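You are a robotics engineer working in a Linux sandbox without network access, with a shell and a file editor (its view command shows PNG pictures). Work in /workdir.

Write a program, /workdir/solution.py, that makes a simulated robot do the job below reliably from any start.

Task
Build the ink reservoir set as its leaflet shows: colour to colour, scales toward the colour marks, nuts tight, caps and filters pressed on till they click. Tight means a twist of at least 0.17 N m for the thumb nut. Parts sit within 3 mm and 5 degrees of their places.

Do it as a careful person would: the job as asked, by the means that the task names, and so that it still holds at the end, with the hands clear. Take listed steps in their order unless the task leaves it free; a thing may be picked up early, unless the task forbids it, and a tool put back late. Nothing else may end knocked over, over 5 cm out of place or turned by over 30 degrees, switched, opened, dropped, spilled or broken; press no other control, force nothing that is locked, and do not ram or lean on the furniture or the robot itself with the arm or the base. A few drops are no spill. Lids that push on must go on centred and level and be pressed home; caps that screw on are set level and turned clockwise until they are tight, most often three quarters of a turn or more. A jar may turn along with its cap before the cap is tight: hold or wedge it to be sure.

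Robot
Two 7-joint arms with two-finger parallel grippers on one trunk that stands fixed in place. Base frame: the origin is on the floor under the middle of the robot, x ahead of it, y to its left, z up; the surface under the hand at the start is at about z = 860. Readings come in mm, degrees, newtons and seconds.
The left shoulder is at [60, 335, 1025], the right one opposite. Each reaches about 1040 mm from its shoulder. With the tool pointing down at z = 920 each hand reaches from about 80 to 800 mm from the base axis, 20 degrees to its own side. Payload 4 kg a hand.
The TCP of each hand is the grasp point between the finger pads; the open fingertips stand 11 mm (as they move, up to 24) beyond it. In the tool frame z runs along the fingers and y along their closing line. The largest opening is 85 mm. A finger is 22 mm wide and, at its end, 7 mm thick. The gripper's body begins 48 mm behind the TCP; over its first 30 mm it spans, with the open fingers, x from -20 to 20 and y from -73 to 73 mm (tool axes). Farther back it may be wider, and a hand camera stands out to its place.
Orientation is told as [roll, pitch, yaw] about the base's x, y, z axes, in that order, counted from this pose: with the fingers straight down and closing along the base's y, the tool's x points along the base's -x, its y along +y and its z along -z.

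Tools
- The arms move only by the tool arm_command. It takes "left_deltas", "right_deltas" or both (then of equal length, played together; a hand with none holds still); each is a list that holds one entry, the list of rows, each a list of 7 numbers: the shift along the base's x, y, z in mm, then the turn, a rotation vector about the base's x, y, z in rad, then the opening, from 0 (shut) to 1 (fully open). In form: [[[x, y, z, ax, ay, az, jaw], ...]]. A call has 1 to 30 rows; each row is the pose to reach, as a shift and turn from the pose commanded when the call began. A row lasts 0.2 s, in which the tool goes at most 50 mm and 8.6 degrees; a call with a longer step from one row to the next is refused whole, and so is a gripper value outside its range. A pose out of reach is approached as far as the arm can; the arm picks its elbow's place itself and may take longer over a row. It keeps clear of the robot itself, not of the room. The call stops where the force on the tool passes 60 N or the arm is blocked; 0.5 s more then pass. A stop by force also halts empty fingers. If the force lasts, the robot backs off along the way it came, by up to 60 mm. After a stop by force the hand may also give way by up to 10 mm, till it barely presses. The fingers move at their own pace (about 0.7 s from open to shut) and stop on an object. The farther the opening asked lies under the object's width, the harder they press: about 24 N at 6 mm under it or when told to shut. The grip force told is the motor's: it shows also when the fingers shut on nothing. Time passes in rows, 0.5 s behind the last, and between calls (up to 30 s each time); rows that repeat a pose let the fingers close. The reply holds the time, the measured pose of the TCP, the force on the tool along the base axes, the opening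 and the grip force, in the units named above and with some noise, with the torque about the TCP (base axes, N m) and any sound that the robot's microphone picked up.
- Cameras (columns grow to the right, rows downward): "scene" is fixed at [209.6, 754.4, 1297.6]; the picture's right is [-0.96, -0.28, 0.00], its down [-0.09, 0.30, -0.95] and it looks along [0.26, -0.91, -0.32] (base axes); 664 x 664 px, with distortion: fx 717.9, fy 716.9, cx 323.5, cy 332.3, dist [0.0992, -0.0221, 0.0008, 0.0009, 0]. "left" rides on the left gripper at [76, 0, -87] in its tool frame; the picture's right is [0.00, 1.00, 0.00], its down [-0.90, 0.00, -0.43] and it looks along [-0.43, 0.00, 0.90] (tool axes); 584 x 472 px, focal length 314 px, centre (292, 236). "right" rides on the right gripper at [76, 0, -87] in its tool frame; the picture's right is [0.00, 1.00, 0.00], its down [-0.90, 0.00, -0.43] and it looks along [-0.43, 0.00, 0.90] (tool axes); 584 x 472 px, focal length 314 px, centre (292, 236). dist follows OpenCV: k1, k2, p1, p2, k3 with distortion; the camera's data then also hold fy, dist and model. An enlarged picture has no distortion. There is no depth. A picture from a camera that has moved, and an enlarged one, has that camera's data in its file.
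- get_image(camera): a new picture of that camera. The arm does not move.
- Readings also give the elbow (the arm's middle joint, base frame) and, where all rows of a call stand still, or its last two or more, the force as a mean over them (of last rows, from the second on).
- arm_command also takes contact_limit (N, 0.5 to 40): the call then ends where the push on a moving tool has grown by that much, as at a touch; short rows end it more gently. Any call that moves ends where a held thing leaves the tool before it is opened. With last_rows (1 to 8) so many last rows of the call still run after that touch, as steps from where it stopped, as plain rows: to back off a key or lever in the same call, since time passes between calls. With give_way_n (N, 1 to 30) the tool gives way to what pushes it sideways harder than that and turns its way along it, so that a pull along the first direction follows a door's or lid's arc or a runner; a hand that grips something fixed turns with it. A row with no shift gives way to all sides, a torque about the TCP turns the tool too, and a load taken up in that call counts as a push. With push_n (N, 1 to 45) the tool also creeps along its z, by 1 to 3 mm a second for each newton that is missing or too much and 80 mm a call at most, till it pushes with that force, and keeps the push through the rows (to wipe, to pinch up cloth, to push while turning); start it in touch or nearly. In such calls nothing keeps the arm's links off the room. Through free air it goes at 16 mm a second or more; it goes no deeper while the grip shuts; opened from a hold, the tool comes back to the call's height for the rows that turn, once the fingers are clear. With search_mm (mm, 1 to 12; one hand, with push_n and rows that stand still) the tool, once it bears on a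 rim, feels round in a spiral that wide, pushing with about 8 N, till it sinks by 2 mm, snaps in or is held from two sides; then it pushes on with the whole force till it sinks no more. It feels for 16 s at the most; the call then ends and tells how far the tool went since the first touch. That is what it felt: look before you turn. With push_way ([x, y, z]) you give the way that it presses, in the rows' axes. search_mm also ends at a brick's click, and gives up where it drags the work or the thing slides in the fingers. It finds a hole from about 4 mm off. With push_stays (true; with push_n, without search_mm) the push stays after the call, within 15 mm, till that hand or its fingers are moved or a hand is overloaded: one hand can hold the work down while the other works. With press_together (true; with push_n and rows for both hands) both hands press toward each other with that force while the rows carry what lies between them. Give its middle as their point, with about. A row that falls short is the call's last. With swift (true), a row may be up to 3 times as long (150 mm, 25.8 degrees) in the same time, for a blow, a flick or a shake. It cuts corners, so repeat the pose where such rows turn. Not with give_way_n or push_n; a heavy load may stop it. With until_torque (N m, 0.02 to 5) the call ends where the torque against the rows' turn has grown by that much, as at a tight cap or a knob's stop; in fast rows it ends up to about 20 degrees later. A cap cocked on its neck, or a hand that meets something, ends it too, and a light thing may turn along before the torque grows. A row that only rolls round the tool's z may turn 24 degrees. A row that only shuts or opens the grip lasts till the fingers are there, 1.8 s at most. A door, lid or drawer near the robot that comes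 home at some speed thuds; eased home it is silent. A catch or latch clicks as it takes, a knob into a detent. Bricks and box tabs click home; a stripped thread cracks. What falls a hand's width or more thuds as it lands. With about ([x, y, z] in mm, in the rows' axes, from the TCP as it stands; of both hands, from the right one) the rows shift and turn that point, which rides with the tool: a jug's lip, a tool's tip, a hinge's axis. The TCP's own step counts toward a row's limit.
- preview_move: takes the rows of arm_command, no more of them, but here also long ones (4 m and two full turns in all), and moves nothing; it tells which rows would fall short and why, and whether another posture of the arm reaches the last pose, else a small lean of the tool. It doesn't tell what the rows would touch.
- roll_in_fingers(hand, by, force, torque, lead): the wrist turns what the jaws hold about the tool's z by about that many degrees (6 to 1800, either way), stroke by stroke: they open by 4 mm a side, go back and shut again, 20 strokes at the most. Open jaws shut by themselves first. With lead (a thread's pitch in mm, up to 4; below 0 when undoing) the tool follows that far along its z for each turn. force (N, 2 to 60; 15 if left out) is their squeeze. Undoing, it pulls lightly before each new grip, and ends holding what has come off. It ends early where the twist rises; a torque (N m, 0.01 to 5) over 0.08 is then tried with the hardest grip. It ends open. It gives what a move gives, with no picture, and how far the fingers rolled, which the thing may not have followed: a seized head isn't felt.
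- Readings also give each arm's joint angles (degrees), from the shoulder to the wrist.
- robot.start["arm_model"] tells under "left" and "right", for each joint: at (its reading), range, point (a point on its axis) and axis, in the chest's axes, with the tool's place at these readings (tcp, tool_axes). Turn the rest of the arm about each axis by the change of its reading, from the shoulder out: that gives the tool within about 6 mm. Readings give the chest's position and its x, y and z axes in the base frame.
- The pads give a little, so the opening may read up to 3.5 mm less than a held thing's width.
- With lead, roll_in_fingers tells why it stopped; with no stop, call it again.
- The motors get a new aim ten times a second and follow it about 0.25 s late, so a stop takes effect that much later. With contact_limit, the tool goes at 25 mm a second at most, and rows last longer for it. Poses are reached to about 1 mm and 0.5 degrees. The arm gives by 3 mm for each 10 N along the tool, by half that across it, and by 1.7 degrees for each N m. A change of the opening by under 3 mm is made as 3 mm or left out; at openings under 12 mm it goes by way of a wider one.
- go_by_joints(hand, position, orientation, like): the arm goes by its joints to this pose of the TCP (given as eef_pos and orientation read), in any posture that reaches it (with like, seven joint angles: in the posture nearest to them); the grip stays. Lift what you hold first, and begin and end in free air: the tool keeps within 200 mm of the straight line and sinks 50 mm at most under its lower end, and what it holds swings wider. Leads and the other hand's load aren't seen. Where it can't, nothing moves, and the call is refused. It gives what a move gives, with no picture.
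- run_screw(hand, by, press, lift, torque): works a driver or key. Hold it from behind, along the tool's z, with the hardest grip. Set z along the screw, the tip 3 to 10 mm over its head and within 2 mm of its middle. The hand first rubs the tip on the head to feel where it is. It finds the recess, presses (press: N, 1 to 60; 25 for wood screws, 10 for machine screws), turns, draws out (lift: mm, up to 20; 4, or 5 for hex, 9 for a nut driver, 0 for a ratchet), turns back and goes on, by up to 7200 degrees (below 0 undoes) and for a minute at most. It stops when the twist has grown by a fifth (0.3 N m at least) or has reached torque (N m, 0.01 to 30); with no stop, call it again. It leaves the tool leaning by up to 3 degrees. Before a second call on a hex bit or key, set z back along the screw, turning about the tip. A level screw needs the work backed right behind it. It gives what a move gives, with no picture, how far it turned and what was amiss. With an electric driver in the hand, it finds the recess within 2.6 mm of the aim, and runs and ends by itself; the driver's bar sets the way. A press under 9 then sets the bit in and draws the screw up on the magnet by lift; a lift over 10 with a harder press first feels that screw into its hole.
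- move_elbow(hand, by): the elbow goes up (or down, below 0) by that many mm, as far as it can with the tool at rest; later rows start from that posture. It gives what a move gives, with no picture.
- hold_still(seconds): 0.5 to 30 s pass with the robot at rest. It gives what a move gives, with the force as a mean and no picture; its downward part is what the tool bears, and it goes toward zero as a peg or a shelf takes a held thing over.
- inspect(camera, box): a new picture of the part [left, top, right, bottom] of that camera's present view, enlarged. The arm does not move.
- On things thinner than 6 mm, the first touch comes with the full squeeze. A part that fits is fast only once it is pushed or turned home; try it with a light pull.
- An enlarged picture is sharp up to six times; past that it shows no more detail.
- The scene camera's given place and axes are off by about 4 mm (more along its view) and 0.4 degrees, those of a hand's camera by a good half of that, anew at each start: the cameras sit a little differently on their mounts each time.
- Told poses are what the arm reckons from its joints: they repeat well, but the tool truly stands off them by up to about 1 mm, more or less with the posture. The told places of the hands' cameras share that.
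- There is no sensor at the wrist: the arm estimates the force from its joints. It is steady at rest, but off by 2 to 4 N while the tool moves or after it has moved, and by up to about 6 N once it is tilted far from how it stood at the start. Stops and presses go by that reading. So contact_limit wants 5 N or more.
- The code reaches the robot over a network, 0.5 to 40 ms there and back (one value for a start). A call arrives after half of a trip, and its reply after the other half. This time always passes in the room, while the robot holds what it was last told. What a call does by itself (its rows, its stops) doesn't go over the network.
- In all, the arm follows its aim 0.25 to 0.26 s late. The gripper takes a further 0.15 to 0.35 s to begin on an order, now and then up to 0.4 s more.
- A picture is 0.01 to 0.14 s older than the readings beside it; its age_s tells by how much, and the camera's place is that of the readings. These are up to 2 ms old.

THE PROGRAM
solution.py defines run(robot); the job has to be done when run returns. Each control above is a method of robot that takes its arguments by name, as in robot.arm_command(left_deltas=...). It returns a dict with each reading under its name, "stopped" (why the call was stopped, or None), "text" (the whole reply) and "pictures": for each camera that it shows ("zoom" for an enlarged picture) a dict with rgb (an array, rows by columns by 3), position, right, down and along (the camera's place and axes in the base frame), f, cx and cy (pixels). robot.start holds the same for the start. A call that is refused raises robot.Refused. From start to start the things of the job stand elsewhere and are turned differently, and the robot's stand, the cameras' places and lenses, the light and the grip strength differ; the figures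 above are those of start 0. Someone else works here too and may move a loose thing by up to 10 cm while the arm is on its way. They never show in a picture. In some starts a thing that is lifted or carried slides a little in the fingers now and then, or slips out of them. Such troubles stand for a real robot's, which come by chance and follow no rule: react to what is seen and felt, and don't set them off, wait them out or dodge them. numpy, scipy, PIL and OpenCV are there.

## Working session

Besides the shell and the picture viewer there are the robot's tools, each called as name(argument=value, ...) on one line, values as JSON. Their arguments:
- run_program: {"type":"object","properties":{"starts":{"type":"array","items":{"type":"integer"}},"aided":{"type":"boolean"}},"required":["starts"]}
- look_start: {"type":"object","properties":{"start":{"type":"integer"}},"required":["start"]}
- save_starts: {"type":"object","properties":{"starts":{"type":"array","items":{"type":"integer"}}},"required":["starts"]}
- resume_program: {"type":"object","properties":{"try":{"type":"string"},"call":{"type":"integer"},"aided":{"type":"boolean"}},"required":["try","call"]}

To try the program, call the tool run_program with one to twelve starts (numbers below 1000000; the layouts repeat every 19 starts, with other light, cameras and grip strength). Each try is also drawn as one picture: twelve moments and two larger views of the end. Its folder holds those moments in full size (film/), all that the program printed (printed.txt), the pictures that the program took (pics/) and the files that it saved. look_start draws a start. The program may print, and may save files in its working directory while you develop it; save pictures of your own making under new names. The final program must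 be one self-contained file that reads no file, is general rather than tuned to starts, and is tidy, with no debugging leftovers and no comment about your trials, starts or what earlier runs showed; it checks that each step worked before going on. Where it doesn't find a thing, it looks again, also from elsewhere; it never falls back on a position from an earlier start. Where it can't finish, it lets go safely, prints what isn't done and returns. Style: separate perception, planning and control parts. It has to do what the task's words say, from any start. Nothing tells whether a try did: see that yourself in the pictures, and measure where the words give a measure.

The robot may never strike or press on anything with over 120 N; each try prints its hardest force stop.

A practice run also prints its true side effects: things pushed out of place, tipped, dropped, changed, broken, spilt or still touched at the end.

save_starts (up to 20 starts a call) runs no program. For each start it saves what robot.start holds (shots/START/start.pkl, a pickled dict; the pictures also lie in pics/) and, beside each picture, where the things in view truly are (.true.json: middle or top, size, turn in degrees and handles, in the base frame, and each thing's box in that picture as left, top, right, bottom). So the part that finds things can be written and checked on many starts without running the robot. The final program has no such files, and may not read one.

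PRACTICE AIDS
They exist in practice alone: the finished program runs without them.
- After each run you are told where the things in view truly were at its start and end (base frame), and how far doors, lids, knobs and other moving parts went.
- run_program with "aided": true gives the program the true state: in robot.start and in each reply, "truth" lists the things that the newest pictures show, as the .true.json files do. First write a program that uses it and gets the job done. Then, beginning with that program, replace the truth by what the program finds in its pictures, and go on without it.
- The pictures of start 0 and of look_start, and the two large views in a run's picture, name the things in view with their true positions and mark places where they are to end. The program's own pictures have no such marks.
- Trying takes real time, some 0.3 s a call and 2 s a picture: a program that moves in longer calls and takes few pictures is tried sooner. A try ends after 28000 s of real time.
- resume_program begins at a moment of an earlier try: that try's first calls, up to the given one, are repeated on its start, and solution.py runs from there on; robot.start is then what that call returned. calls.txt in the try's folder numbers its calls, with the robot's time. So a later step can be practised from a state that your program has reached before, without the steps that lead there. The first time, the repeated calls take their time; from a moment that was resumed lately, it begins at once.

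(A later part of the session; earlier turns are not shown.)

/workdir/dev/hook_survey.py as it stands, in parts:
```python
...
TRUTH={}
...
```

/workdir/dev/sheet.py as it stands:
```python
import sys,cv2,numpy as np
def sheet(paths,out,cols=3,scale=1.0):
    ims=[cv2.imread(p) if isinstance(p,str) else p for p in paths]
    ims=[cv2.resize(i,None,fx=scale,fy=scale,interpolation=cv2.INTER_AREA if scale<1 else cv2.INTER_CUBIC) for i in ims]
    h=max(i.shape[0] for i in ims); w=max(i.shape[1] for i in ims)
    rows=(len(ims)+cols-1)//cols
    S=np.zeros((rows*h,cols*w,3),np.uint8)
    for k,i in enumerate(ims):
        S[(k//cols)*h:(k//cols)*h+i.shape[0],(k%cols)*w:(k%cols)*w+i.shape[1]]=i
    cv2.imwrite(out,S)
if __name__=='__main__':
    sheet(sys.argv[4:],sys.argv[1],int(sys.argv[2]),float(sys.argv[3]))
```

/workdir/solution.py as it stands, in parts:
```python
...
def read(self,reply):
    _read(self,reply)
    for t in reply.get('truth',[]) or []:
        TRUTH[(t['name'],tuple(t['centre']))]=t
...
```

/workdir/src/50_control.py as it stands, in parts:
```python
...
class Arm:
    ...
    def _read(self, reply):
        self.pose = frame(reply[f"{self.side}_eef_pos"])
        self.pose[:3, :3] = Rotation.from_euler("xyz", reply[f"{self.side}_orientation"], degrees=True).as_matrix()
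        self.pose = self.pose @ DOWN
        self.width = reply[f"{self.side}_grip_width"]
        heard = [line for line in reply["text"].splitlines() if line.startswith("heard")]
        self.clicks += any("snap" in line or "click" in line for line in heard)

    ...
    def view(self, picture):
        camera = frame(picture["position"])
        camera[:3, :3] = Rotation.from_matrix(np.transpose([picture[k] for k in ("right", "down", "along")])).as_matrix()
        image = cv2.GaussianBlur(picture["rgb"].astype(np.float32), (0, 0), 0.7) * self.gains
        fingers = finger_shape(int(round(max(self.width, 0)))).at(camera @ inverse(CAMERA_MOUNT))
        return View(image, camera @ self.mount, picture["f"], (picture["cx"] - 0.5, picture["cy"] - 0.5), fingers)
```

```bash
cd /workdir; cat src/40_planning.py src/50_control.py
```

```text
# ======================================================================================
# Planning: reach, clearance, routes and grips
# ======================================================================================

SIDES = {"left": 1, "right": -1}
DOWN = np.diag([-1.0, 1, -1, 1])
UPPER_ARM, FOREARM, WRIST_TO_TOOL = 421.0, 314.0, 310.0
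FAR = 60.0


def tool_pose(place, yaw, tilt=0.0, roll=0.0):
    """Fingers down, turned by `yaw`; a positive tilt leans them toward the camera's side."""
    return frame(place, yaw, roll, tilt) @ DOWN


Posture = namedtuple("Posture", "spare yaw")


def posture(side, pose):
    """How much reach the arm has to spare at this pose, and the tool's yaw as the wrist winds it."""
    sign, along = SIDES[side], pose[:3, 2]
    wrist = pose[:3, 3] - WRIST_TO_TOOL * along
    stretch = wrist - [60, 335 * sign, 1025]
    length = np.linalg.norm(stretch)
    way = stretch / length
    ahead = min((length ** 2 + UPPER_ARM ** 2 - FOREARM ** 2) / (2 * length), UPPER_ARM)
    forearm = stretch - ahead * way - np.sqrt(UPPER_ARM ** 2 - ahead ** 2) * unit(UP - way * way[2])
    bend = angle_between(forearm, along)
    hinge = np.cross(forearm, along)
    wound = np.degrees(np.arctan2(-hinge @ pose[:3, 0], hinge @ pose[:3, 1])) % 360
    spare = min(727 - length, length - 280, wrist[0] - 200, 2 * min(bend - 14, 112 - bend, wound - 12, 348 - wound))
    expected = heading(stretch) + wound - (0 if sign > 0 else 360)
    return Posture(spare, expected + wrapped(heading(pose[:3, 1]) - 90 - expected))


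def coordinates(side, pose):
    """A pose as place, yaw, tilt and roll, in which straight lines are routes that the wrist can follow."""
    _, roll, tilt = Rotation.from_matrix((pose @ DOWN)[:3, :3]).as_euler("ZXY", degrees=True)
    return np.array([*pose[:3, 3], posture(side, pose).yaw, tilt, roll])


def pose_at(point):
    return tool_pose(point[:3], *point[3:])


Cloud = namedtuple("Cloud", "points centre radius padding")


def cloud(shape, spacing, padding=0.0):
    points = np.unique(shape.skin(spacing, ends=True)[0].round(2), axis=0)
    centre = (points.min(0) + points.max(0)) / 2
    return Cloud(points, centre, np.linalg.norm(points - centre, axis=1).max(), padding)


@lru_cache(None)
def hand_clouds(opening):
    fingers = finger_shape(opening)
    return (cloud(fingers[[0, 1]], 3.5), cloud(fingers[[4, 5]], 3.5), cloud(fingers[[2, 3, 6, 7]], 8, 2),
            cloud(wrist_shape()[[0, 1, 3, 4, 5, 6]], 12, 5), cloud(wrist_shape()[[2]], 25, 12))


def clearance(clouds, pose, obstacles, enough=FAR):
    least = enough
    for points, centre, radius, padding in clouds:
        close = obstacles.near(moved(pose, centre), radius + padding + least)
        if len(close.half):
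            least = min(least, close.distance(moved(pose, points)).min() - padding)
    return least


class Router:
    """Finds ways for one hand, with what it holds, between poses that are left and reached vertically."""

    def __init__(self, side, clouds, scenery):
        self.side, self.clouds, self.scenery = side, clouds, scenery

    def _free(self, start, end, obstacles, margin):
        way = end - start
        turn = np.abs(way[3:]).sum()
        for share in np.linspace(0.05, 1, int(np.linalg.norm(way[:3]) / 40 + turn / 10) + 2):
            if posture(self.side, pose_at(start + way * share)).spare < -4:
                return False
        sweep = np.linalg.norm(way[:3]) + 130 * np.radians(turn) + 1e-6
        share = 0.0
        while True:
            room = clearance(self.clouds, pose_at(start + way * min(share, 1)), obstacles)
            if room < margin or share >= 1:
                return room >= margin
            share += max(room - margin, 4) / sweep

    def _exits(self, point, obstacles, margin):
        """Points straight above this one from which the hand may travel."""
        found = []
        for lift in range(0, 200, 8):
            above = point + np.r_[0, 0, lift, 0, 0, 0]
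            pose = pose_at(above)
            if lift and posture(self.side, pose).spare < -4:
                break
            if clearance(self.clouds, pose, obstacles) >= margin + 1 and (not found or above[2] - found[-1][2] > 30):
                found.append(above)
        return found[:4]

    def _detours(self, start, end):
        yield []
        inward = np.r_[unit(np.array([60, 335 * SIDES[self.side]]) - (start + end)[:2] / 2), 0, 0, 0, 0]
        forward = np.r_[-1.0, 0, 0, 0, 0, 0]
        for way, distance, lift in product((inward, forward), (70, 140, 220), (0, 60, 120)):
            offset = way * distance + np.r_[0, 0, lift, 0, 0, 0]
            yield [(start + end) / 2 + offset]
            yield [start + offset, end + offset]

    def route(self, start, goal, stay_high=False):
        """The waypoints after `start`, or None."""
        start, goal = coordinates(self.side, start), coordinates(self.side, goal)
        levels = [(self.scenery.blanket, 12)] if stay_high else []
        for blanket, margin in levels + [(self.scenery.low_blanket, 14), (self.scenery.low_blanket, 6)]:
            obstacles = self.scenery.things + self.scenery.ground + blanket
            ends = product(self._exits(start, obstacles, margin), self._exits(goal, obstacles, margin))
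            paths = [[first, *detour, last] for first, last in ends for detour in self._detours(first, last)]
            paths.sort(key=lambda path: 30 * len(path) + np.linalg.norm(
                np.diff([start, *path, goal], axis=0)[:, :3], axis=1).sum())
            known = {}
            for path in paths:
                for a, b in zip(path, path[1:]):
                    key = a.tobytes() + b.tobytes()
                    if key not in known:
                        known[key] = self._free(a, b, obstacles, margin)
                    if not known[key]:
                        break
                else:
                    return [start, *path, goal]
        return None


def viewpoints(side, point, scenery, yaws=None, distance=260.0, avoid=()):
    """Tool poses from which the hand's camera sees the point, best first; `avoid` lists eyes used before."""
    obstacles = scenery.things + scenery.blanket
    yaws = SIDES[side] * np.arange(-15, 300, 30) if yaws is None else yaws
    options = []
    for yaw, tilt, (right, down), farther in product(
            yaws, (-20, -10, 0, 12, 25, 38), ((0, -0.25), (-0.4, -0.25), (0.4, -0.25), (0, -0.5), (0, 0.05)), (0, 50)):
        pose = tool_pose((0, 0, 0), yaw, tilt)
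        camera = pose @ CAMERA_MOUNT
        ray = camera[:3, :3] @ unit(np.array([right, down, 1]))
        eye = point - ray * (distance + farther)
        pose = shifted(pose, eye - camera[:3, 3])
        if posture(side, pose).spare > 8:
            repeated = sum(max(45 - angle_between(eye - point, used - point), 0) for used in avoid)
            cost = abs(angle_between(-ray, UP) - 20) + 25 * np.hypot(right, down + 0.25) + farther / 6 + repeated
            options.append((cost + 0.1 * abs(tilt), pose, eye))
    for _, pose, eye in sorted(options, key=lambda option: option[0]):
        if (clearance(hand_clouds(85), pose, obstacles, 15) >= 14
                and not scenery.things.hides((point + 22 * unit(eye - point))[None], eye)[0]):
            yield pose


Grip = namedtuple("Grip", "side held width")
Transfer = namedtuple("Transfer", "cost grip pick place")


def openings(width):
    """How wide the fingers come to a part of this width, and how wide they leave it."""
    return int(width + (11 if width > 30 else 9)), int(width + 8)


def hover_height(kind):
    return kind.entry + 9


def stance_cost(side, pose, widths, rise, scenery):
    """What it costs to stand at this pose with these openings and to rise from it; None if it can't be."""
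    spare = min(posture(side, shifted(pose, UP * lift)).spare for lift in (0, rise))
    if spare < 3:
        return None
    narrow, wide = hand_clouds(int(min(widths))), hand_clouds(int(max(widths)))
    if clearance(narrow, pose, scenery.ground, 3) < 1.7:
        return None
    room = 7.0
    for clouds, lift in [(wide, 0), (narrow, 0)] + [(wide, lift) for lift in np.arange(8, rise + 8, 8)]:
        room = clearance(clouds, shifted(pose, UP * lift), scenery.things, room)
        if room < 1.2:
            return None
    return 12 * (1 / room - 1 / 7) + 0.08 * max(25 - spare, 0)


def view_cost(pose, target, things):
    """A charge on poses from which the camera sees little of the surroundings of `target`."""
    eye = moved(pose, CAMERA_MOUNT[:3, 3])
    points = target + _circle(8, 0) * 8
    return 3 * things.hides(points + 3 * unit(eye - points), eye).mean()


def grip_styles(part):
    """The ways to take the part as (cost, tilt against its axis, shift along the pad, cover), best first."""
    kind, leaning = part.kind, lean(part.pose)
    if leaning < 40:
        tilts = {0: 0.2, 10: 0, 18: 1, -10: 1.2, 26: 2.5, -18: 2.8, 35: 5}
    else:
        tilts = {sign * (tilt + (90 if leaning > 135 else 0)): abs(tilt - 45) / 10
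                 for sign in (-1, 1) for tilt in (35, 45, 55)}
    shifts = (0, -3, 3, -6, 6) if kind.round else (0,)
    return sorted((cost + 0.1 * shift ** 2 + 12 * (1 - cover / kind.covers[0]) ** 1.5, tilt, shift, cover)
                  for (tilt, cost), shift, cover in product(tilts.items(), shifts, kind.covers))


def grip_spins(part):
    """The turns about the part's axis at which the fingers may close on it, with its width there."""
    kind = part.kind
    if not kind.round:
        return [(spin, width) for spin, width in zip((0, 90, 180, 270), kind.size[1::-1] * 2) if width < 70]
    if 40 <= lean(part.pose) <= 135:
        level = heading(part.pose[2, :3])
        return [(level, kind.size[0]), (level + 180, kind.size[0])]
    return [(spin - heading(part.pose[:3, 0]), kind.size[0]) for spin in range(0, 360, 15)]


def grip_frame(kind, spin, tilt, shift, cover, width):
    """The tool's pose in the part's frame."""
    crossing = kind.band[1] - cover if abs(tilt) < 90 else kind.band[0] + cover
    return tool_pose(UP * crossing, spin, tilt) @ frame((-shift, 0, -fingertip(width)))


def best_place(part, grip, places, scenery):
    """The cheapest (cost, tool pose) among the places for a part held so, or None."""
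    rise, options = hover_height(part.kind), []
    for extra, pose in places(grip):
        cost = stance_cost(grip.side, pose, (grip.width, openings(grip.width)[1]), rise, scenery)
        if cost is not None:
            target = moved(pose @ grip.held, UP * part.kind.entry)
            options.append((cost + extra + view_cost(shifted(pose, UP * rise), target, scenery.things), pose))
    return min(options, key=lambda option: option[0], default=None)


def pick_rise(part, pick, width):
    """How far above its grip the hand stands when the fingertips are well over the part."""
    lowest = min(moved(pick, [x, 0, fingertip(width)])[2] for x in (-11, 11))
    top = np.concatenate(part.shape.at(part.pose).corners())[:, 2].max()
    return top + 10 - lowest


def pick_cost(part, side, pick, width, scenery):
    if angle_between(pick[:3, 2], -UP) > 60 or abs(pick[2, 1]) > 0.4:
        return None
    rise = pick_rise(part, pick, width)
    cost = stance_cost(side, pick, (width, openings(width)[0]), rise, scenery)
    if cost is None:
        return None
    top = moved(part.pose, UP * part.kind.size[2])
    return cost + view_cost(shifted(pick, UP * rise), top, scenery.things)


def transfers(part, places, scenery, preferred_side):
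    """Ways to take the part and set it at one of the places, cheapest first.

    `places(grip)` gives (extra cost, tool pose) for a part held so.
    """
    kind, waiting = part.kind, []
    for style_cost, tilt, shift, cover in grip_styles(part):
        waiting.sort(key=lambda transfer: transfer.cost)
        while waiting and waiting[0].cost <= style_cost + 1.5:
            yield waiting.pop(0)
        for side in SIDES:
            found, place = [], False
            for spin, width in grip_spins(part):
                taken = grip_frame(kind, spin, tilt, shift, cover, width)
                grip = Grip(side, inverse(frame(yaw=-spin * kind.round) @ taken), width)
                cost = pick_cost(part, side, part.pose @ taken, width, scenery)
                if cost is None:
                    continue
                if place is False or not kind.round:
                    place = best_place(part, grip, places, scenery)
                if place:
                    winding = abs(posture(side, part.pose @ taken).yaw - posture(side, place[1]).yaw)
                    cost += style_cost + place[0] + winding / 300 + 0.5 * (side != preferred_side)
                    found.append(Transfer(cost, grip, part.pose @ taken, place[1]))
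                elif kind.round:
                    break
            waiting += sorted(found, key=lambda transfer: transfer.cost)[:3]
    yield from sorted(waiting, key=lambda transfer: transfer.cost)


def seat_places(kind, seat):
    """The tool poses that put a held part on its seat."""
    spins = range(0, 360, 15) if kind.round else (0, 180) if kind.reversible else (0,)
    return lambda grip: [(0.0, seat @ frame(yaw=spin) @ inverse(grip.held)) for spin in spins]


def resting_places(part, spots, scenery):
    """The tool poses that set a held part down at one of the spots, upright or a quarter turn nearer to it."""
    def places(grip):
        upside_down = grip.held[2, 2] > 0
        turned = frame(pitch=90 * np.sign(grip.held[0, 2])) if upside_down else np.eye(4)
        corners = np.concatenate(part.shape.at(turned).corners())
        foot = np.r_[corners[:, :2].mean(0), corners[:, 2].min()]
        for (rank, spot), spin in product(enumerate(spots), range(0, 360, 30)):
            pose = spot @ frame(yaw=spin) @ frame(-foot) @ turned @ inverse(grip.held)
            gap = max(1.8 - clearance(hand_clouds(int(grip.width)), pose, scenery.ground, 2), 0)
            body = moved(pose @ grip.held, np.concatenate(part.shape.skin(10, ends=True)[:1]))
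            if gap < 6 and scenery.things.distance(body).min() > 12:
                unturned = 0 if part.kind.round else abs(wrapped(spin)) / 45
                yield 0.5 * rank + gap + unturned, shifted(pose, UP * gap)
    return places


Stroke = namedtuple("Stroke", "side held start arc")


def screw_strokes(seat, scenery, preferred_side):
    """Ways to turn a nut that ends on this seat: a grip, the turn it starts at and the arc it covers."""
    spins, options = np.arange(-345, 360, 15), []
    width = NUT.size[0]
    for side, (tilt, cost) in product(SIDES, {0: 0, 10: 2, -10: 2.5, 18: 4, -18: 4.5, 25: 7}.items()):
        held = inverse(grip_frame(NUT, 0, tilt, 0, 11 - 11 * np.tan(np.radians(abs(tilt))), width))
        run = []
        for spin in spins:
            pose = seat @ frame(yaw=spin) @ inverse(held)
            arm = posture(side, pose)
            fits = (abs(arm.yaw - spin) < 90 and arm.spare > 10
                    and stance_cost(side, pose, (width, openings(width)[0]), THREAD + 16, scenery) is not None)
            run = (run + [(spin, arm.spare)])[-11:] if fits else []
            if len(run) > 3:
                arc = run[-1][0] - run[0][0]
                tight = 0.05 * max(40 - min(spare for _, spare in run), 0)
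                options.append((cost + 300 / arc + tight + 0.3 * (side != preferred_side), Stroke(side, held, spin, arc)))
    return [stroke for _, stroke in sorted(options, key=lambda option: option[0])]

# ======================================================================================
# Control: one arm with its fingers and its camera
# ======================================================================================

class Trouble(Exception):
    """A step did not go as planned."""


class Arm:
    def __init__(self, robot, side):
        self.robot, self.side = robot, side
        self.opening = FULL_OPENING
        self.mount = np.eye(4)
        self.gains = np.ones(3, np.float32)
        self.clicks = 0
        self._read(robot.start)

    def _read(self, reply):
        self.pose = frame(reply[f"{self.side}_eef_pos"])
        self.pose[:3, :3] = Rotation.from_euler("xyz", reply[f"{self.side}_orientation"], degrees=True).as_matrix()
        self.pose = self.pose @ DOWN
        self.width = reply[f"{self.side}_grip_width"]
        heard = [line for line in reply["text"].splitlines() if line.startswith("heard")]
        self.clicks += any("snap" in line or "click" in line for line in heard)

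    def _command(self, steps, **options):
        """Runs rows of shifts and rotation vectors; returns why they were stopped, if they were."""
        rows = [[*map(float, step), self.opening / FULL_OPENING] for step in steps]
        try:
            reply = self.robot.arm_command(**{f"{self.side}_deltas": [rows]}, **options)
        except self.robot.Refused as refusal:
            raise Trouble(f"the {self.side} arm refused a move: {refusal}") from refusal
        self._read(reply)
        return reply["stopped"]

    @staticmethod
    def _step(start, end):
        return np.r_[end[:3, 3] - start[:3, 3], Rotation.from_matrix(end[:3, :3] @ start[:3, :3].T).as_rotvec()]

    def error(self, goal):
        """Millimetres and degrees between the tool and this pose."""
        step = self._step(self.pose, goal)
        return np.linalg.norm(step[:3]), np.degrees(np.linalg.norm(step[3:]))

    def follow(self, waypoints, pace=36.0):
        """Goes through the waypoints (as `coordinates` gives them), coming to rest at each."""
        for goal in waypoints[1:]:
            start = coordinates(self.side, self.pose)
            way = goal - start
            if np.abs(way).max() < 1:
                continue
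            count = int(max(np.linalg.norm(way[:3]) / pace, np.abs(way[3:]).sum() / 7.5)) + 1
            for chunk in np.array_split(np.arange(1, count + 1), (count - 1) // 20 + 1):
                stopped = self._command([self._step(self.pose, pose_at(start + way * i / count)) for i in chunk])
                if stopped:
                    raise Trouble(f"the {self.side} arm was stopped: {stopped}")
            if max(self.error(pose_at(goal))) > 8:
                self.settle(pose_at(goal))

    def settle(self, goal, tolerance=0.45):
        """Closes in on a nearby pose in free air."""
        for _ in range(3):
            distance, angle = self.error(goal)
            if distance < tolerance and angle < 0.8 * tolerance:
                return
            count = int(max(distance / 15, angle / 5)) + 1
            if count > 12:
                break
            step = self._step(self.pose, goal)
            stopped = self._command([step * min(i / count, 1) for i in range(1, count + 2)])
            if stopped:
                raise Trouble(f"the {self.side} arm was stopped: {stopped}")
        if max(self.error(goal)) > 3:
            raise Trouble(f"the {self.side} arm does not reach its place")

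    def rise(self, height):
        count = int(height / 12) + 1
        stopped = self._command([[0, 0, height * i / count, 0, 0, 0] for i in range(1, count + 1)])
        if stopped:
            raise Trouble(f"the {self.side} arm was stopped: {stopped}")

    def lower(self, level, limit):
        """Goes straight down to this height or to a touch of `limit` newtons; returns the height left."""
        for attempt in range(4):
            before = self.pose[2, 3]
            count = int(np.clip((before - level) / 2.5, 2, 30))
            stopped = self._command([[0, 0, (level - before) * i / count, 0, 0, 0] for i in range(1, count + 1)],
                                    contact_limit=limit)
            if not stopped or self.pose[2, 3] < level + 2.5 or (attempt and before - self.pose[2, 3] < 1):
                break
        return self.pose[2, 3] - level

    def push(self, force, seconds=1.2, search=None):
        """Presses straight down, feeling round for the hole if `search` gives a width."""
        options = {"search_mm": search} if search else {}
        self._command([np.zeros(6)] * int(seconds / 0.2), push_n=force, push_way=[0, 0, -1], **options)

    def twist(self, centre, angle, sink=0.0, pace=8.0, **options):
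        """Turns about the vertical through `centre` (clockwise below 0); returns whether it was stopped."""
        count = int(abs(angle) / pace) + 1
        poses = [frame(centre - UP * sink * share, angle * share) @ frame(-centre) @ self.pose
                 for share in np.arange(1, count + 1) / count]
        return self._command([self._step(self.pose, pose) for pose in poses], **options)

    def wait(self):
        self._command([np.zeros(6)])

    def set_fingers(self, opening):
        if opening != self.opening:
            self.opening = opening
            self.wait()

    def picture(self, point=None, radius=None):
        """The camera's whole view, or an enlargement that spans `radius` millimetres round the point."""
        if point is None:
            reply = self.robot.get_image(camera=self.side)
        else:
            whole = View(np.zeros((*CAMERA_SIZE[::-1], 0)), self.pose @ CAMERA_MOUNT @ self.mount,
                         CAMERA_FOCAL, CAMERA_SIZE / 2, NOTHING)
            half = CAMERA_SIZE / 2 * np.clip(radius * whole.scale(point) / (CAMERA_SIZE[1] / 2), 1 / 6, 1)
            middle = np.clip(whole.project(point), half, CAMERA_SIZE - half)
            reply = self.robot.inspect(camera=self.side, box=[int(round(v)) for v in (*middle - half, *middle + half)])
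        self._read(reply)
        return self.view(reply["pictures"][self.side if point is None else "zoom"])

    def view(self, picture):
        camera = frame(picture["position"])
        camera[:3, :3] = Rotation.from_matrix(np.transpose([picture[k] for k in ("right", "down", "along")])).as_matrix()
        image = cv2.GaussianBlur(picture["rgb"].astype(np.float32), (0, 0), 0.7) * self.gains
        fingers = finger_shape(int(round(max(self.width, 0)))).at(camera @ inverse(CAMERA_MOUNT))
        return View(image, camera @ self.mount, picture["f"], (picture["cx"] - 0.5, picture["cy"] - 0.5), fingers)
```

```bash
cd /workdir; cat src/60_job.py dev/hook_survey.py dev/lib.py; cat dev/show.py; ls runs; cat shots/0/pics/*scene*.true.json | head -80
```

```text
# ======================================================================================
# The job
# ======================================================================================

class Bench:
    """Both arms at the bench: moves them safely and keeps the picture of the world up to date."""

    def __init__(self, robot):
        self.arms = {side: Arm(robot, side) for side in SIDES}
        self.arm = None
        self.load = ()
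        self.parked = set()
        self.world = World(frame((600, 0, TABLE_HEIGHT - TABLE_TOP)))

    # ---- moving ----

    def route(self, side, start, goal, opening, load=(), without=()):
        router = Router(side, hand_clouds(int(opening)) + load, self.world.scenery(without))
        return router.route(start, goal, stay_high=not load)

    def travel(self, arm, goal):
        route = self.route(arm.side, arm.pose, goal, max(arm.width, 0), self.load)
        if route is None:
            raise Trouble(f"no way for the {arm.side} hand")
        arm.follow(route, 26 if self.load else 38)

    @staticmethod
    def parking(side):
        return tool_pose((360, 470 * SIDES[side], 1100), 100 * SIDES[side])

    def park(self, side):
        if side not in self.parked:
            self.travel(self.arms[side], self.parking(side))
            self.parked.add(side)

    def use(self, side):
        """The arm of this side, with the other one out of its way."""
        self.park("left" if side == "right" else "right")
        self.parked.discard(side)
        self.arm = self.arms[side]
        return self.arm

    def stand_to_see(self, point, sides=None, **wishes):
        """Brings a camera to where it sees the point; returns its arm, or None."""
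        for side in sides or sorted(SIDES, key=lambda side: -SIDES[side] * point[1]):
            start = self.arms[side].pose
            for _, pose in zip(range(4), viewpoints(side, point, self.world.scenery(), **wishes)):
                route = self.route(side, start, pose, FULL_OPENING)
                if route:
                    arm = self.use(side)
                    arm.set_fingers(FULL_OPENING)
                    arm.follow(route)
                    arm.wait()
                    return arm
        return None

    # ---- getting to know the bench ----

    def find_carrier(self):
        sightings = [find_carrier(arm.picture()) for arm in self.arms.values()]
        for x, y in product((600, 500, 700), (0, -120, 120)):
            best = max(sightings, key=lambda sighting: sighting.rank)
            if best.score > LIKELY:
                self.world = World(best.pose)
                return
            arm = self.stand_to_see(np.array([x, y, TABLE_HEIGHT]), distance=330)
            sightings += [find_carrier(arm.picture())] if arm else []
        raise Trouble("the carrier is not to be found")

    def calibrate(self, side):
        """Finds the camera's place on its mount and its colour cast by viewing the carrier from several sides."""
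        world, sign, fits = self.world, SIDES[side], []
        for yaw in (0, 90, 180, 265):
            point = moved(world.carrier, (0, 25 * sign, 10))
            yaws = sign * (yaw + np.array([0, 15, -15, 30]))
            arm = self.stand_to_see(point, [side], yaws=yaws, distance=235)
            if arm:
                fit = refit_carrier(arm.picture(point, 95), world.carrier, NOTHING)
                fits += [fit] if fit.support > 0.3 else []
        if len(fits) < 2:
            raise Trouble(f"the {side} camera does not see the carrier well")
        arm = self.arms[side]
        arm.mount, world.carrier = calibrate_mount(fits)
        world.tray = world.carrier
        arm.gains = grey_gains(fits)

    def read_marks(self):
        votes, eyes = 0, []
        for _ in range(3):
            point = moved(self.world.carrier, (-60, 0, 0))
            for side in sorted(SIDES, key=lambda side: side != self.arm.side):
                arm = self.stand_to_see(point, [side], yaws=SIDES[side] * np.array([0, 15, 30, 330]), avoid=eyes)
                if arm:
                    view = arm.picture(moved(self.world.carrier, (-30, 0, 8)), 90)
                    votes, eyes = votes + read_marks(view, self.world.carrier), eyes + [view.eye]
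                    bays, inks = linear_sum_assignment(-votes)
                    if np.sort(votes[bays, inks])[1] > 0.4:
                        self.world.bays = {INKS[ink]: BAYS[bay] for bay, ink in zip(bays, inks)}
                        return
        raise Trouble("the colour marks cannot be read")

    def check(self, arm, part):
        """Looks closely at a loose part; forgets its place if it is not there."""
        sighting = track(arm.picture(part.middle, max(part.kind.size) * 0.6 + 18), part, self.world)
        part.pose = sighting.pose if sighting.score > LIKELY else None
        return part.pose is not None

    def look_around(self, arm, threshold=SURE):
        """From where the hand stands, notices parts that have gone and finds missing ones."""
        world, view = self.world, arm.picture()
        scanner = Scanner(view, world.carrier[:3, 3], 0.1)
        for part in world.loose():
            if part.kind is not BAR and looks_absent(scanner, part, world):
                self.check(arm, part)
        for large, paint in product((True, False), ("orange", "brass", "blue", "pink", "yellow", "white", "black")):
            tried = []
            for point in unexplained(scanner, world, paint, large):
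                wanted = [part for part in world.missing() if (part.kind is RESERVOIR) == large and part.kind is not BAR
                          and (part.paint == paint or {part.paint, paint} == {"brass", "yellow"}
                               or (part.kind is FILTER and paint == "white"))]
                if not wanted or len(tried) > 5:
                    break
                if all(np.linalg.norm(point - other) > 20 for other in tried) and world.things().distance(point[None]) > -1:
                    tried.append(point)
                    self.identify(arm, point, wanted, large, threshold)

    def identify(self, arm, point, wanted, large, threshold):
        view = arm.picture(point, 85 if large else 36)
        distinct = {(part.kind, part.paint): part for part in wanted}.values()
        for usual_only in (True, False):
            sighting, part = max(((locate(view, part, view.project(point), 30 if large else 13, self.world, usual_only), part)
                                  for part in distinct), key=lambda found: found[0].rank)
            if sighting.score > SURE:
                break
        if sighting.score > threshold:
            part.pose = sighting.pose

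    def find_bar(self, bar):
        world, eyes = self.world, []
        rests = moved(world.tray, (BAR_RESTS_X, 0, BAR_RESTS_TOP + 4))
        for spread in ([(0, 0)], list(product((0, -50, 50, 100, 150), (0, -60, 60))), [(0, 0)]):
            arm = self.stand_to_see(rests, distance=280, avoid=eyes)
            if arm:
                view = arm.picture(rests, 130) if len(spread) == 1 else arm.picture()
                eyes.append(view.eye)
                best = max((locate(view, bar, view.project(rests + [x, y, 0]), 32, world) for x, y in spread),
                           key=lambda sighting: sighting.rank)
                if best.score > LIKELY:
                    bar.pose = best.pose
                    return

    def survey(self, wanted, near=None, rounds=3):
        """Looks over the bench from one place after another until the wanted parts are found."""
        world = self.world
        for bar in world.of_kind(BAR):
            if bar in wanted and bar.pose is None:
                self.find_bar(bar)
        points = [moved(world.tray, (x, y, 0)) for x, y in
                  ((-90, -190), (20, -190), (-120, 0), (20, 0), (-110, 190), (0, 200))]
        if self.arm.side == "left":
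            points.reverse()
        points = [near] * 2 + points if near is not None else points
        eyes = {}
        for lap, point in product(range(rounds), points):
            if all(part.pose is not None or part.kind is BAR for part in wanted):
                return
            used = eyes.setdefault(point.tobytes(), [])
            arm = self.stand_to_see(point, avoid=used)
            if arm:
                used.append(moved(arm.pose, CAMERA_MOUNT[:3, 3]))
                self.look_around(arm, SURE if lap == 0 else (SURE + LIKELY) / 2 if lap == 1 else LIKELY)

    def get_to_know(self):
        self.find_carrier()
        for side in SIDES:
            self.calibrate(side)
        self.read_marks()
        self.survey(self.world.parts, rounds=2)

import pickle,time,traceback
LOG=open('log.txt','w')
def log(*a): print(*a,file=LOG,flush=True)
TRUTH={}
_read=Arm._read
def read(self,reply):
    _read(self,reply)
    for t in reply.get('truth',[]) or []:
        TRUTH[(t['name'],tuple(t['centre']))]=t
Arm._read=read
def run(robot):
    t0=time.time(); B=Bench(robot); recs=[]
    _id=Bench.identify
    def ident(self,arm,point,wanted,large,threshold):
        import copy
        w=copy.deepcopy(self.world); t=time.time(); before=[p.pose for p in wanted]
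        _pic=arm.picture; got=[]
        arm.picture=lambda *a:(got.append(_pic(*a)),got[-1])[1]
        _id(self,arm,point,wanted,large,threshold); del arm.picture
        new=[p for p,b in zip(wanted,before) if p.pose is not b]
        log('  ident',point.round(),[str(p) for p in wanted][:3],'->',[(str(p),p.middle.round(1),round(lean(p.pose))) for p in new],round(time.time()-t,1))
    Bench.identify=ident
    _pic=Arm.picture
    def pic(self,*a):
        v=_pic(self,*a); recs.append(dict(side=self.side,args=a,image=np.clip(v.image/self.gains,0,255).round().astype(np.uint8),gains=self.gains,camera=v.camera,focal=v.focal,centre=v.centre,tool=self.pose,width=self.width)); return v
    Arm.picture=pic
    try:
        B.find_carrier(); log('carrier',B.world.carrier[:3,3],time.time()-t0)
        for s in SIDES:
            B.calibrate(s); a=B.arms[s]; log(s,a.mount[:3,3].round(2),Rotation.from_matrix(a.mount[:3,:3]).as_rotvec(degrees=True).round(2),a.gains,B.world.carrier[:3,3].round(2),heading(B.world.carrier[:3,0]),time.time()-t0)
        B.read_marks(); log(B.world.bays)
        B.survey(B.world.parts,rounds=2)
    except Exception: log(traceback.format_exc())
    log('missing',[str(p) for p in B.world.missing()],time.time()-t0)
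    for p in B.world.loose():
        c=np.concatenate(p.shape.at(p.pose).corners()); m=(c.min(0)+c.max(0))/2
        ts=[t for t in TRUTH.values() if t['name'].replace('strap ','strap ')==str(p)]
        if ts:
            t=min(ts,key=lambda t:np.linalg.norm(m-t['centre'])); e=m-t['centre']
            log('%-20s'%p,e.round(1),round(lean(p.pose)),t['tilt'],round(wrapped(heading(p.pose[:3,0])-90-t['yaw']),1) if not p.kind.round else '','BAD' if np.abs(e).max()>2.5 else '')
        else: log('%-20s'%p,m.round(1),'no truth')
    pickle.dump(dict(recs=recs,truth=list(TRUTH.values()),carrier=B.world.carrier),open('log.pkl','wb'))
import glob,pickle,sys,numpy as np,cv2
sys.path.insert(0,'/workdir/dev')
from sheet import sheet
def load(upto='99'):
    src=''.join(open(f).read()+'\n' for f in sorted(glob.glob('/workdir/src/*.py')) if f.split('/')[-1][:2]<=upto)
    open('/tmp/sol_mod.py','w').write(src); sys.path.insert(0,'/tmp'); import sol_mod; return sol_mod
def mkview(S,p,mount=np.eye(4),hand=None):
    cam=np.eye(4); cam[:3,:3]=S.Rotation.from_matrix(np.stack([p['right'],p['down'],p['along']],1)).as_matrix(); cam[:3,3]=p['position']
    return S.View(cv2.GaussianBlur(p['rgb'].astype(np.float32),(0,0),0.7),cam@mount,p['f'],(p['cx']-.5,p['cy']-.5),hand or S.NOTHING)
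def draw(S,view,shape,others=None,im=None,col=(0,255,0),spacing=1.):
    if im is None: im=np.clip(view.image[:,:,::-1],0,255).astype(np.uint8).copy()
    _,px,_=view.outline(shape,others or S.NOTHING,spacing)
    for u in px: cv2.circle(im,tuple(np.round(u*16).astype(int)),12,col,-1,cv2.LINE_AA,4)
    return im
import sys,pickle; sys.path.insert(0,'dev')
from sheet import sheet
L=pickle.load(open(sys.argv[1]+'/log.pkl','rb')); print(len(L))
sheet([L[int(i)]['pic']['rgb'][:,:,::-1] for i in sys.argv[4:]],'/tmp/a.png',int(sys.argv[2]),float(sys.argv[3]))
002_start0
003_start0
004_start0
005_start0
006_start0
007_start0
008_start0
009_start0
010_start0
011_start0
012_start0
013_start0
014_start0
015_start0
{"time_s": 0.0, "things": [{"name": "port seal", "centre": [402.0, 18.0, 865.0], "size": [18.0, 17.0, 10.0], "yaw": -92.0, "tilt": 0, "foot_top_z": [860.0, 870.0], "box": [332, 477, 348, 493]}, {"name": "black reservoir", "centre": [633.0, 133.0, 910.0], "size": [40.0, 56.0, 88.0], "yaw": 165.0, "tilt": 0, "foot_top_z": [866.0, 954.0], "box": [74, 426, 142, 517]}, {"name": "port seal", "centre": [411.0, -75.0, 868.0], "size": [18.0, 17.0, 10.0], "yaw": -106.0, "tilt": 20, "foot_top_z": [859.0, 876.0], "box": [344, 440, 359, 454]}, {"name": "blue reservoir", "centre": [459.0, 139.0, 910.0], "size": [40.0, 56.0, 88.0], "yaw": 26.0, "tilt": 0, "foot_top_z": [866.0, 954.0], "box": [235, 453, 280, 550]}, {"name": "port seal", "centre": [532.0, -47.0, 871.0], "size": [18.0, 17.0, 10.0], "yaw": -104.0, "tilt": 0, "foot_top_z": [866.0, 876.0], "box": [250, 436, 264, 449]}, {"name": "pink reservoir", "centre": [616.0, 215.0, 910.0], "size": [40.0, 56.0, 88.0], "yaw": -88.0, "tilt": 0, "foot_top_z": [866.0, 954.0], "box": [37, 468, 118, 568]}, {"name": "port seal", "centre": [505.0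, -266.0, 871.0], "size": [18.0, 17.0, 10.0], "yaw": -104.0, "tilt": 0, "foot_top_z": [866.0, 876.0], "box": [317, 379, 328, 390]}, {"name": "yellow reservoir", "centre": [536.0, 199.0, 910.0], "size": [40.0, 56.0, 88.0], "yaw": 31.0, "tilt": 0, "foot_top_z": [866.0, 954.0], "box": [136, 470, 186, 574]}, {"name": "strap bar", "centre": [461.0, -50.0, 878.0], "size": [252.0, 16.0, 8.0], "yaw": -90.0, "tilt": 0, "foot_top_z": [874.0, 882.0], "box": [277, 403, 341, 497]}, {"name": "thumb nut", "centre": [690.0, -313.0, 867.0], "size": [24.0, 24.0, 14.0], "yaw": -104.0, "tilt": 0, "foot_top_z": [860.0, 874.0], "box": [219, 358, 232, 370]}, {"name": "thumb nut", "centre": [688.0, -263.0, 867.0], "size": [24.0, 24.0, 14.0], "yaw": -62.0, "tilt": 0, "foot_top_z": [860.0, 874.0], "box": [208, 368, 223, 381]}, {"name": "black filler cap", "centre": [637.0, -291.0, 873.0], "size": [21.0, 21.0, 14.0], "yaw": 162.0, "tilt": 0, "foot_top_z": [866.0, 880.0], "box": [244, 363, 257, 374]}, {"name": "blue filler cap", "centre": [508.0, -181.0, 873.0], "size": [21.0, 21.0, 14.0], "yaw": -35.0, "tilt": 0, "foot_top_z": [866.0, 880.0], "box": [298, 396, 312, 411]}, {"name": "pink filler cap", "centre": [572.0, -299.0, 873.0], "size": [21.0, 21.0, 14.0], "yaw": 170.0, "tilt": 0, "foot_top_z": [866.0, 880.0], "box": [283, 365, 296, 377]}, {"name": "yellow filler cap", "centre": [442.0, -320.0, 873.0], "size": [21.0, 21.0, 14.0], "yaw": -103.0, "tilt": 0, "foot_top_z": [866.0, 880.0], "box": [363, 369, 376, 382]}, {"name": "black vent filter", "centre": [411.0, -182.0, 870.0], "size": [18.0, 18.0, 20.0], "yaw": -23.0, "tilt": 0, "foot_top_z": [860.0, 880.0], "box": [363, 404, 376, 421]}]}
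```

View /workdir/start0/pics/000_scene.png

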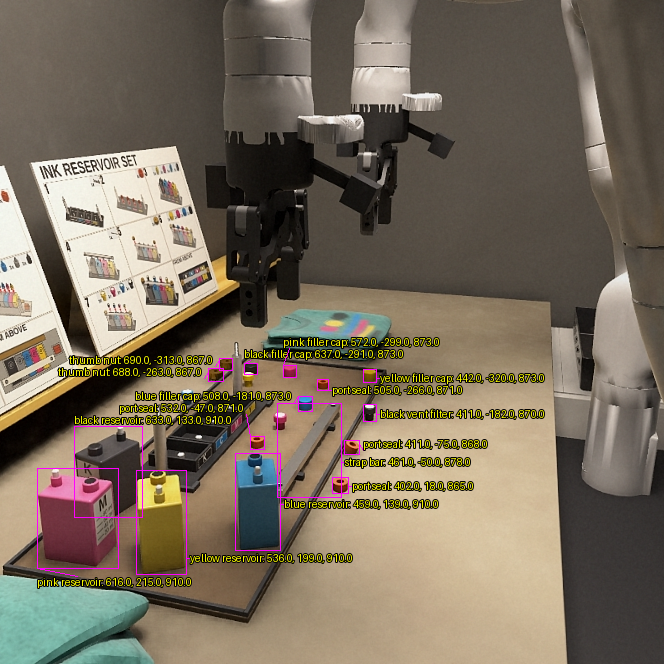

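```bash
cd /workdir; cat > dev/mk.sh <<'EOF'
#!/bin/bash
# usage: mk.sh [hook]
cd /workdir
python3 - "$@" <<'PY'
import sys,glob
src='\n\n'.join(open(f).read().strip('\n')+'\n' for f in sorted(glob.glob('src/*.py')))
if len(sys.argv)>1: src+='\n\n'+open('dev/'+sys.argv[1]+'.py').read()
open('solution.py','w').write(src); compile(src,'solution.py','exec')
PY
EOF
chmod +x dev/mk.sh; dev/mk.sh hook_survey; wc solution.py
```

```text
 1582  8805 74663 solution.py
```

run_program(starts=[0], aided=true)

```text
start 0: the program ran to its end; ended at 0 s after 1 calls; force stops 0; side effects: none; picture: runs/016_start0/film.png
truly, at the start (base frame, mm): port seal middle [402.0, 18.0, 865.0], turned -92.0 degrees; black reservoir middle [633.0, 133.0, 910.0], turned 165.0 degrees; port seal middle [411.0, -75.0, 868.0], turned -106.0 degrees; blue reservoir middle [459.0, 139.0, 910.0], turned 26.0 degrees; port seal middle [532.0, -47.0, 871.0], turned -104.0 degrees; pink reservoir middle [616.0, 215.0, 910.0], turned -88.0 degrees; port seal middle [505.0, -266.0, 871.0], turned -104.0 degrees; yellow reservoir middle [536.0, 199.0, 910.0], turned 31.0 degrees; strap bar middle [461.0, -50.0, 878.0], turned -90.0 degrees; thumb nut middle [690.0, -313.0, 867.0], turned -104.0 degrees; thumb nut middle [688.0, -263.0, 867.0], turned -62.0 degrees; black filler cap middle [637.0, -291.0, 873.0], turned 162.0 degrees; blue filler cap middle [508.0, -181.0, 873.0], turned -35.0 degrees; pink filler cap middle [572.0, -299.0, 873.0], turned 170.0 degrees; yellow filler cap middle [442.0, -320.0, 873.0], turned -103.0 degrees; black vent filter middle [411.0, -182.0, 870.0], turned -23.0 degrees
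truly, at the end (base frame, mm): port seal middle [402.0, 18.0, 865.0], turned -92.0 degrees; black reservoir middle [633.0, 133.0, 910.0], turned 165.0 degrees; port seal middle [411.0, -75.0, 868.0], turned -106.0 degrees; blue reservoir middle [459.0, 139.0, 910.0], turned 26.0 degrees; port seal middle [532.0, -47.0, 871.0], turned -104.0 degrees; pink reservoir middle [616.0, 215.0, 910.0], turned -88.0 degrees; port seal middle [505.0, -266.0, 871.0], turned -104.0 degrees; yellow reservoir middle [536.0, 199.0, 910.0], turned 31.0 degrees; strap bar middle [461.0, -50.0, 878.0], turned -90.0 degrees; thumb nut middle [690.0, -313.0, 867.0], turned -104.0 degrees; thumb nut middle [688.0, -263.0, 867.0], turned -62.0 degrees; black filler cap middle [637.0, -291.0, 873.0], turned 162.0 degrees; blue filler cap middle [508.0, -181.0, 873.0], turned -35.0 degrees; pink filler cap middle [572.0, -299.0, 873.0], turned 170.0 degrees; yellow filler cap middle [442.0, -320.0, 873.0], turned -103.0 degrees; black vent filter middle [411.0, -182.0, 870.0], turned -23.0 degrees
```

```bash
cd /workdir; cat runs/016_start0/log.txt
```

```text
Traceback (most recent call last):
  File "solution.py", line 1568, in run
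    B.find_carrier(); log('carrier',B.world.carrier[:3,3],time.time()-t0)
    ~~~~~~~~~~~~~~^^
  File "solution.py", line 1420, in find_carrier
    sightings = [find_carrier(arm.picture()) for arm in self.arms.values()]
                              ~~~~~~~~~~~^^
  File "solution.py", line 1565, in pic
    v=_pic(self,*a); recs.append(dict(side=self.side,args=a,image=np.clip(v.image/self.gains,0,255).round().astype(np.uint8),gains=self.gains,camera=v.camera,focal=v.focal,centre=v.centre,tool=self.pose,width=self.width)); return v
  File "solution.py", line 1350, in picture
    self._read(reply)
    ~~~~~~~~~~^^^^^^^
  File "solution.py", line 1547, in read
    _read(self,reply)
    ~~~~~^^^^^^^^^^^^
  File "solution.py", line 1246, in _read
    self.pose = frame(reply[f"{self.side}_eef_pos"])
                      ~~~~~^^^^^^^^^^^^^^^^^^^^^^^^
KeyError: 'left_eef_pos'

missing ['port seal', 'port seal', 'port seal', 'port seal', 'strap bar', 'thumb nut', 'thumb nut', 'black reservoir', 'blue reservoir', 'pink reservoir', 'yellow reservoir', 'black filler cap', 'blue filler cap', 'pink filler cap', 'yellow filler cap', 'black vent filter', 'blue vent filter', 'pink vent filter', 'yellow vent filter'] 0.4869253635406494
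```

```bash
cd /workdir; python3 - <<'EOF'
import re
s=open('src/50_control.py').read()
s=s.replace("""        self._read(reply)
        return self.view(reply["pictures"]""","""        return self.view(reply["pictures"]""")
open('src/50_control.py','w').write(s)
s=open('dev/hook_survey.py').read()
s=s.replace("""_read=Arm._read
def read(self,reply):
    _read(self,reply)
    for t in reply.get('truth',[]) or []:
        TRUTH[(t['name'],tuple(t['centre']))]=t
Arm._read=read
def run(robot):
""","""class Spy:
    def __init__(s,r): s.r=r; s.start=r.start; s.Refused=r.Refused
    def __getattr__(s,n):
        f=getattr(s.r,n)
        def g(**k):
            reply=f(**k)
            for t in reply.get('truth',[]) or []: TRUTH[(t['name'],tuple(t['centre']))]=t
            return reply
        return g
def run(robot):
    robot=Spy(robot)
""")
open('dev/hook_survey.py','w').write(s)
EOF
dev/mk.sh hook_survey
```

```text
(no output)
```

run_program(starts=[0], aided=true)

```text
start 0: the program ran to its end; ended at 179 s after 144 calls; force stops 0; side effects: none; picture: runs/017_start0/film.png
truly, at the start (base frame, mm): port seal middle [402.0, 18.0, 865.0], turned -92.0 degrees; black reservoir middle [633.0, 133.0, 910.0], turned 165.0 degrees; port seal middle [411.0, -75.0, 868.0], turned -106.0 degrees; blue reservoir middle [459.0, 139.0, 910.0], turned 26.0 degrees; port seal middle [532.0, -47.0, 871.0], turned -104.0 degrees; pink reservoir middle [616.0, 215.0, 910.0], turned -88.0 degrees; port seal middle [505.0, -266.0, 871.0], turned -104.0 degrees; yellow reservoir middle [536.0, 199.0, 910.0], turned 31.0 degrees; strap bar middle [461.0, -50.0, 878.0], turned -90.0 degrees; thumb nut middle [690.0, -313.0, 867.0], turned -104.0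 degrees; thumb nut middle [688.0, -263.0, 867.0], turned -62.0 degrees; black filler cap middle [637.0, -291.0, 873.0], turned 162.0 degrees; blue filler cap middle [508.0, -181.0, 873.0], turned -35.0 degrees; pink filler cap middle [572.0, -299.0, 873.0], turned 170.0 degrees; yellow filler cap middle [442.0, -320.0, 873.0], turned -103.0 degrees; black vent filter middle [411.0, -182.0, 870.0], turned -23.0 degrees
truly, at the end (base frame, mm): port seal middle [402.0, 18.0, 865.0], turned -92.0 degrees; black reservoir middle [633.0, 133.0, 910.0], turned 165.0 degrees; port seal middle [411.0, -75.0, 868.0], turned -106.0 degrees; blue reservoir middle [459.0, 139.0, 910.0], turned 26.0 degrees; port seal middle [532.0, -47.0, 871.0], turned -104.0 degrees; pink reservoir middle [616.0, 215.0, 910.0], turned -88.0 degrees; port seal middle [505.0, -266.0, 871.0], turned -104.0 degrees; yellow reservoir middle [536.0, 199.0, 910.0], turned 31.0 degrees; strap bar middle [461.0, -50.0, 878.0], turned -90.0 degrees; thumb nut middle [688.0, -263.0, 867.0], turned -62.0 degrees; black filler cap middle [637.0, -291.0, 873.0], turned 162.0 degrees; blue filler cap middle [508.0, -181.0, 873.0], turned -35.0 degrees; pink filler cap middle [572.0, -299.0, 873.0], turned 170.0 degrees; yellow filler cap middle [442.0, -320.0, 873.0], turned -103.0 degrees; black vent filter middle [411.0, -182.0, 870.0], turned -23.0 degrees; blue vent filter middle [686.0, -157.0, 870.0], turned -63.0 degrees
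```

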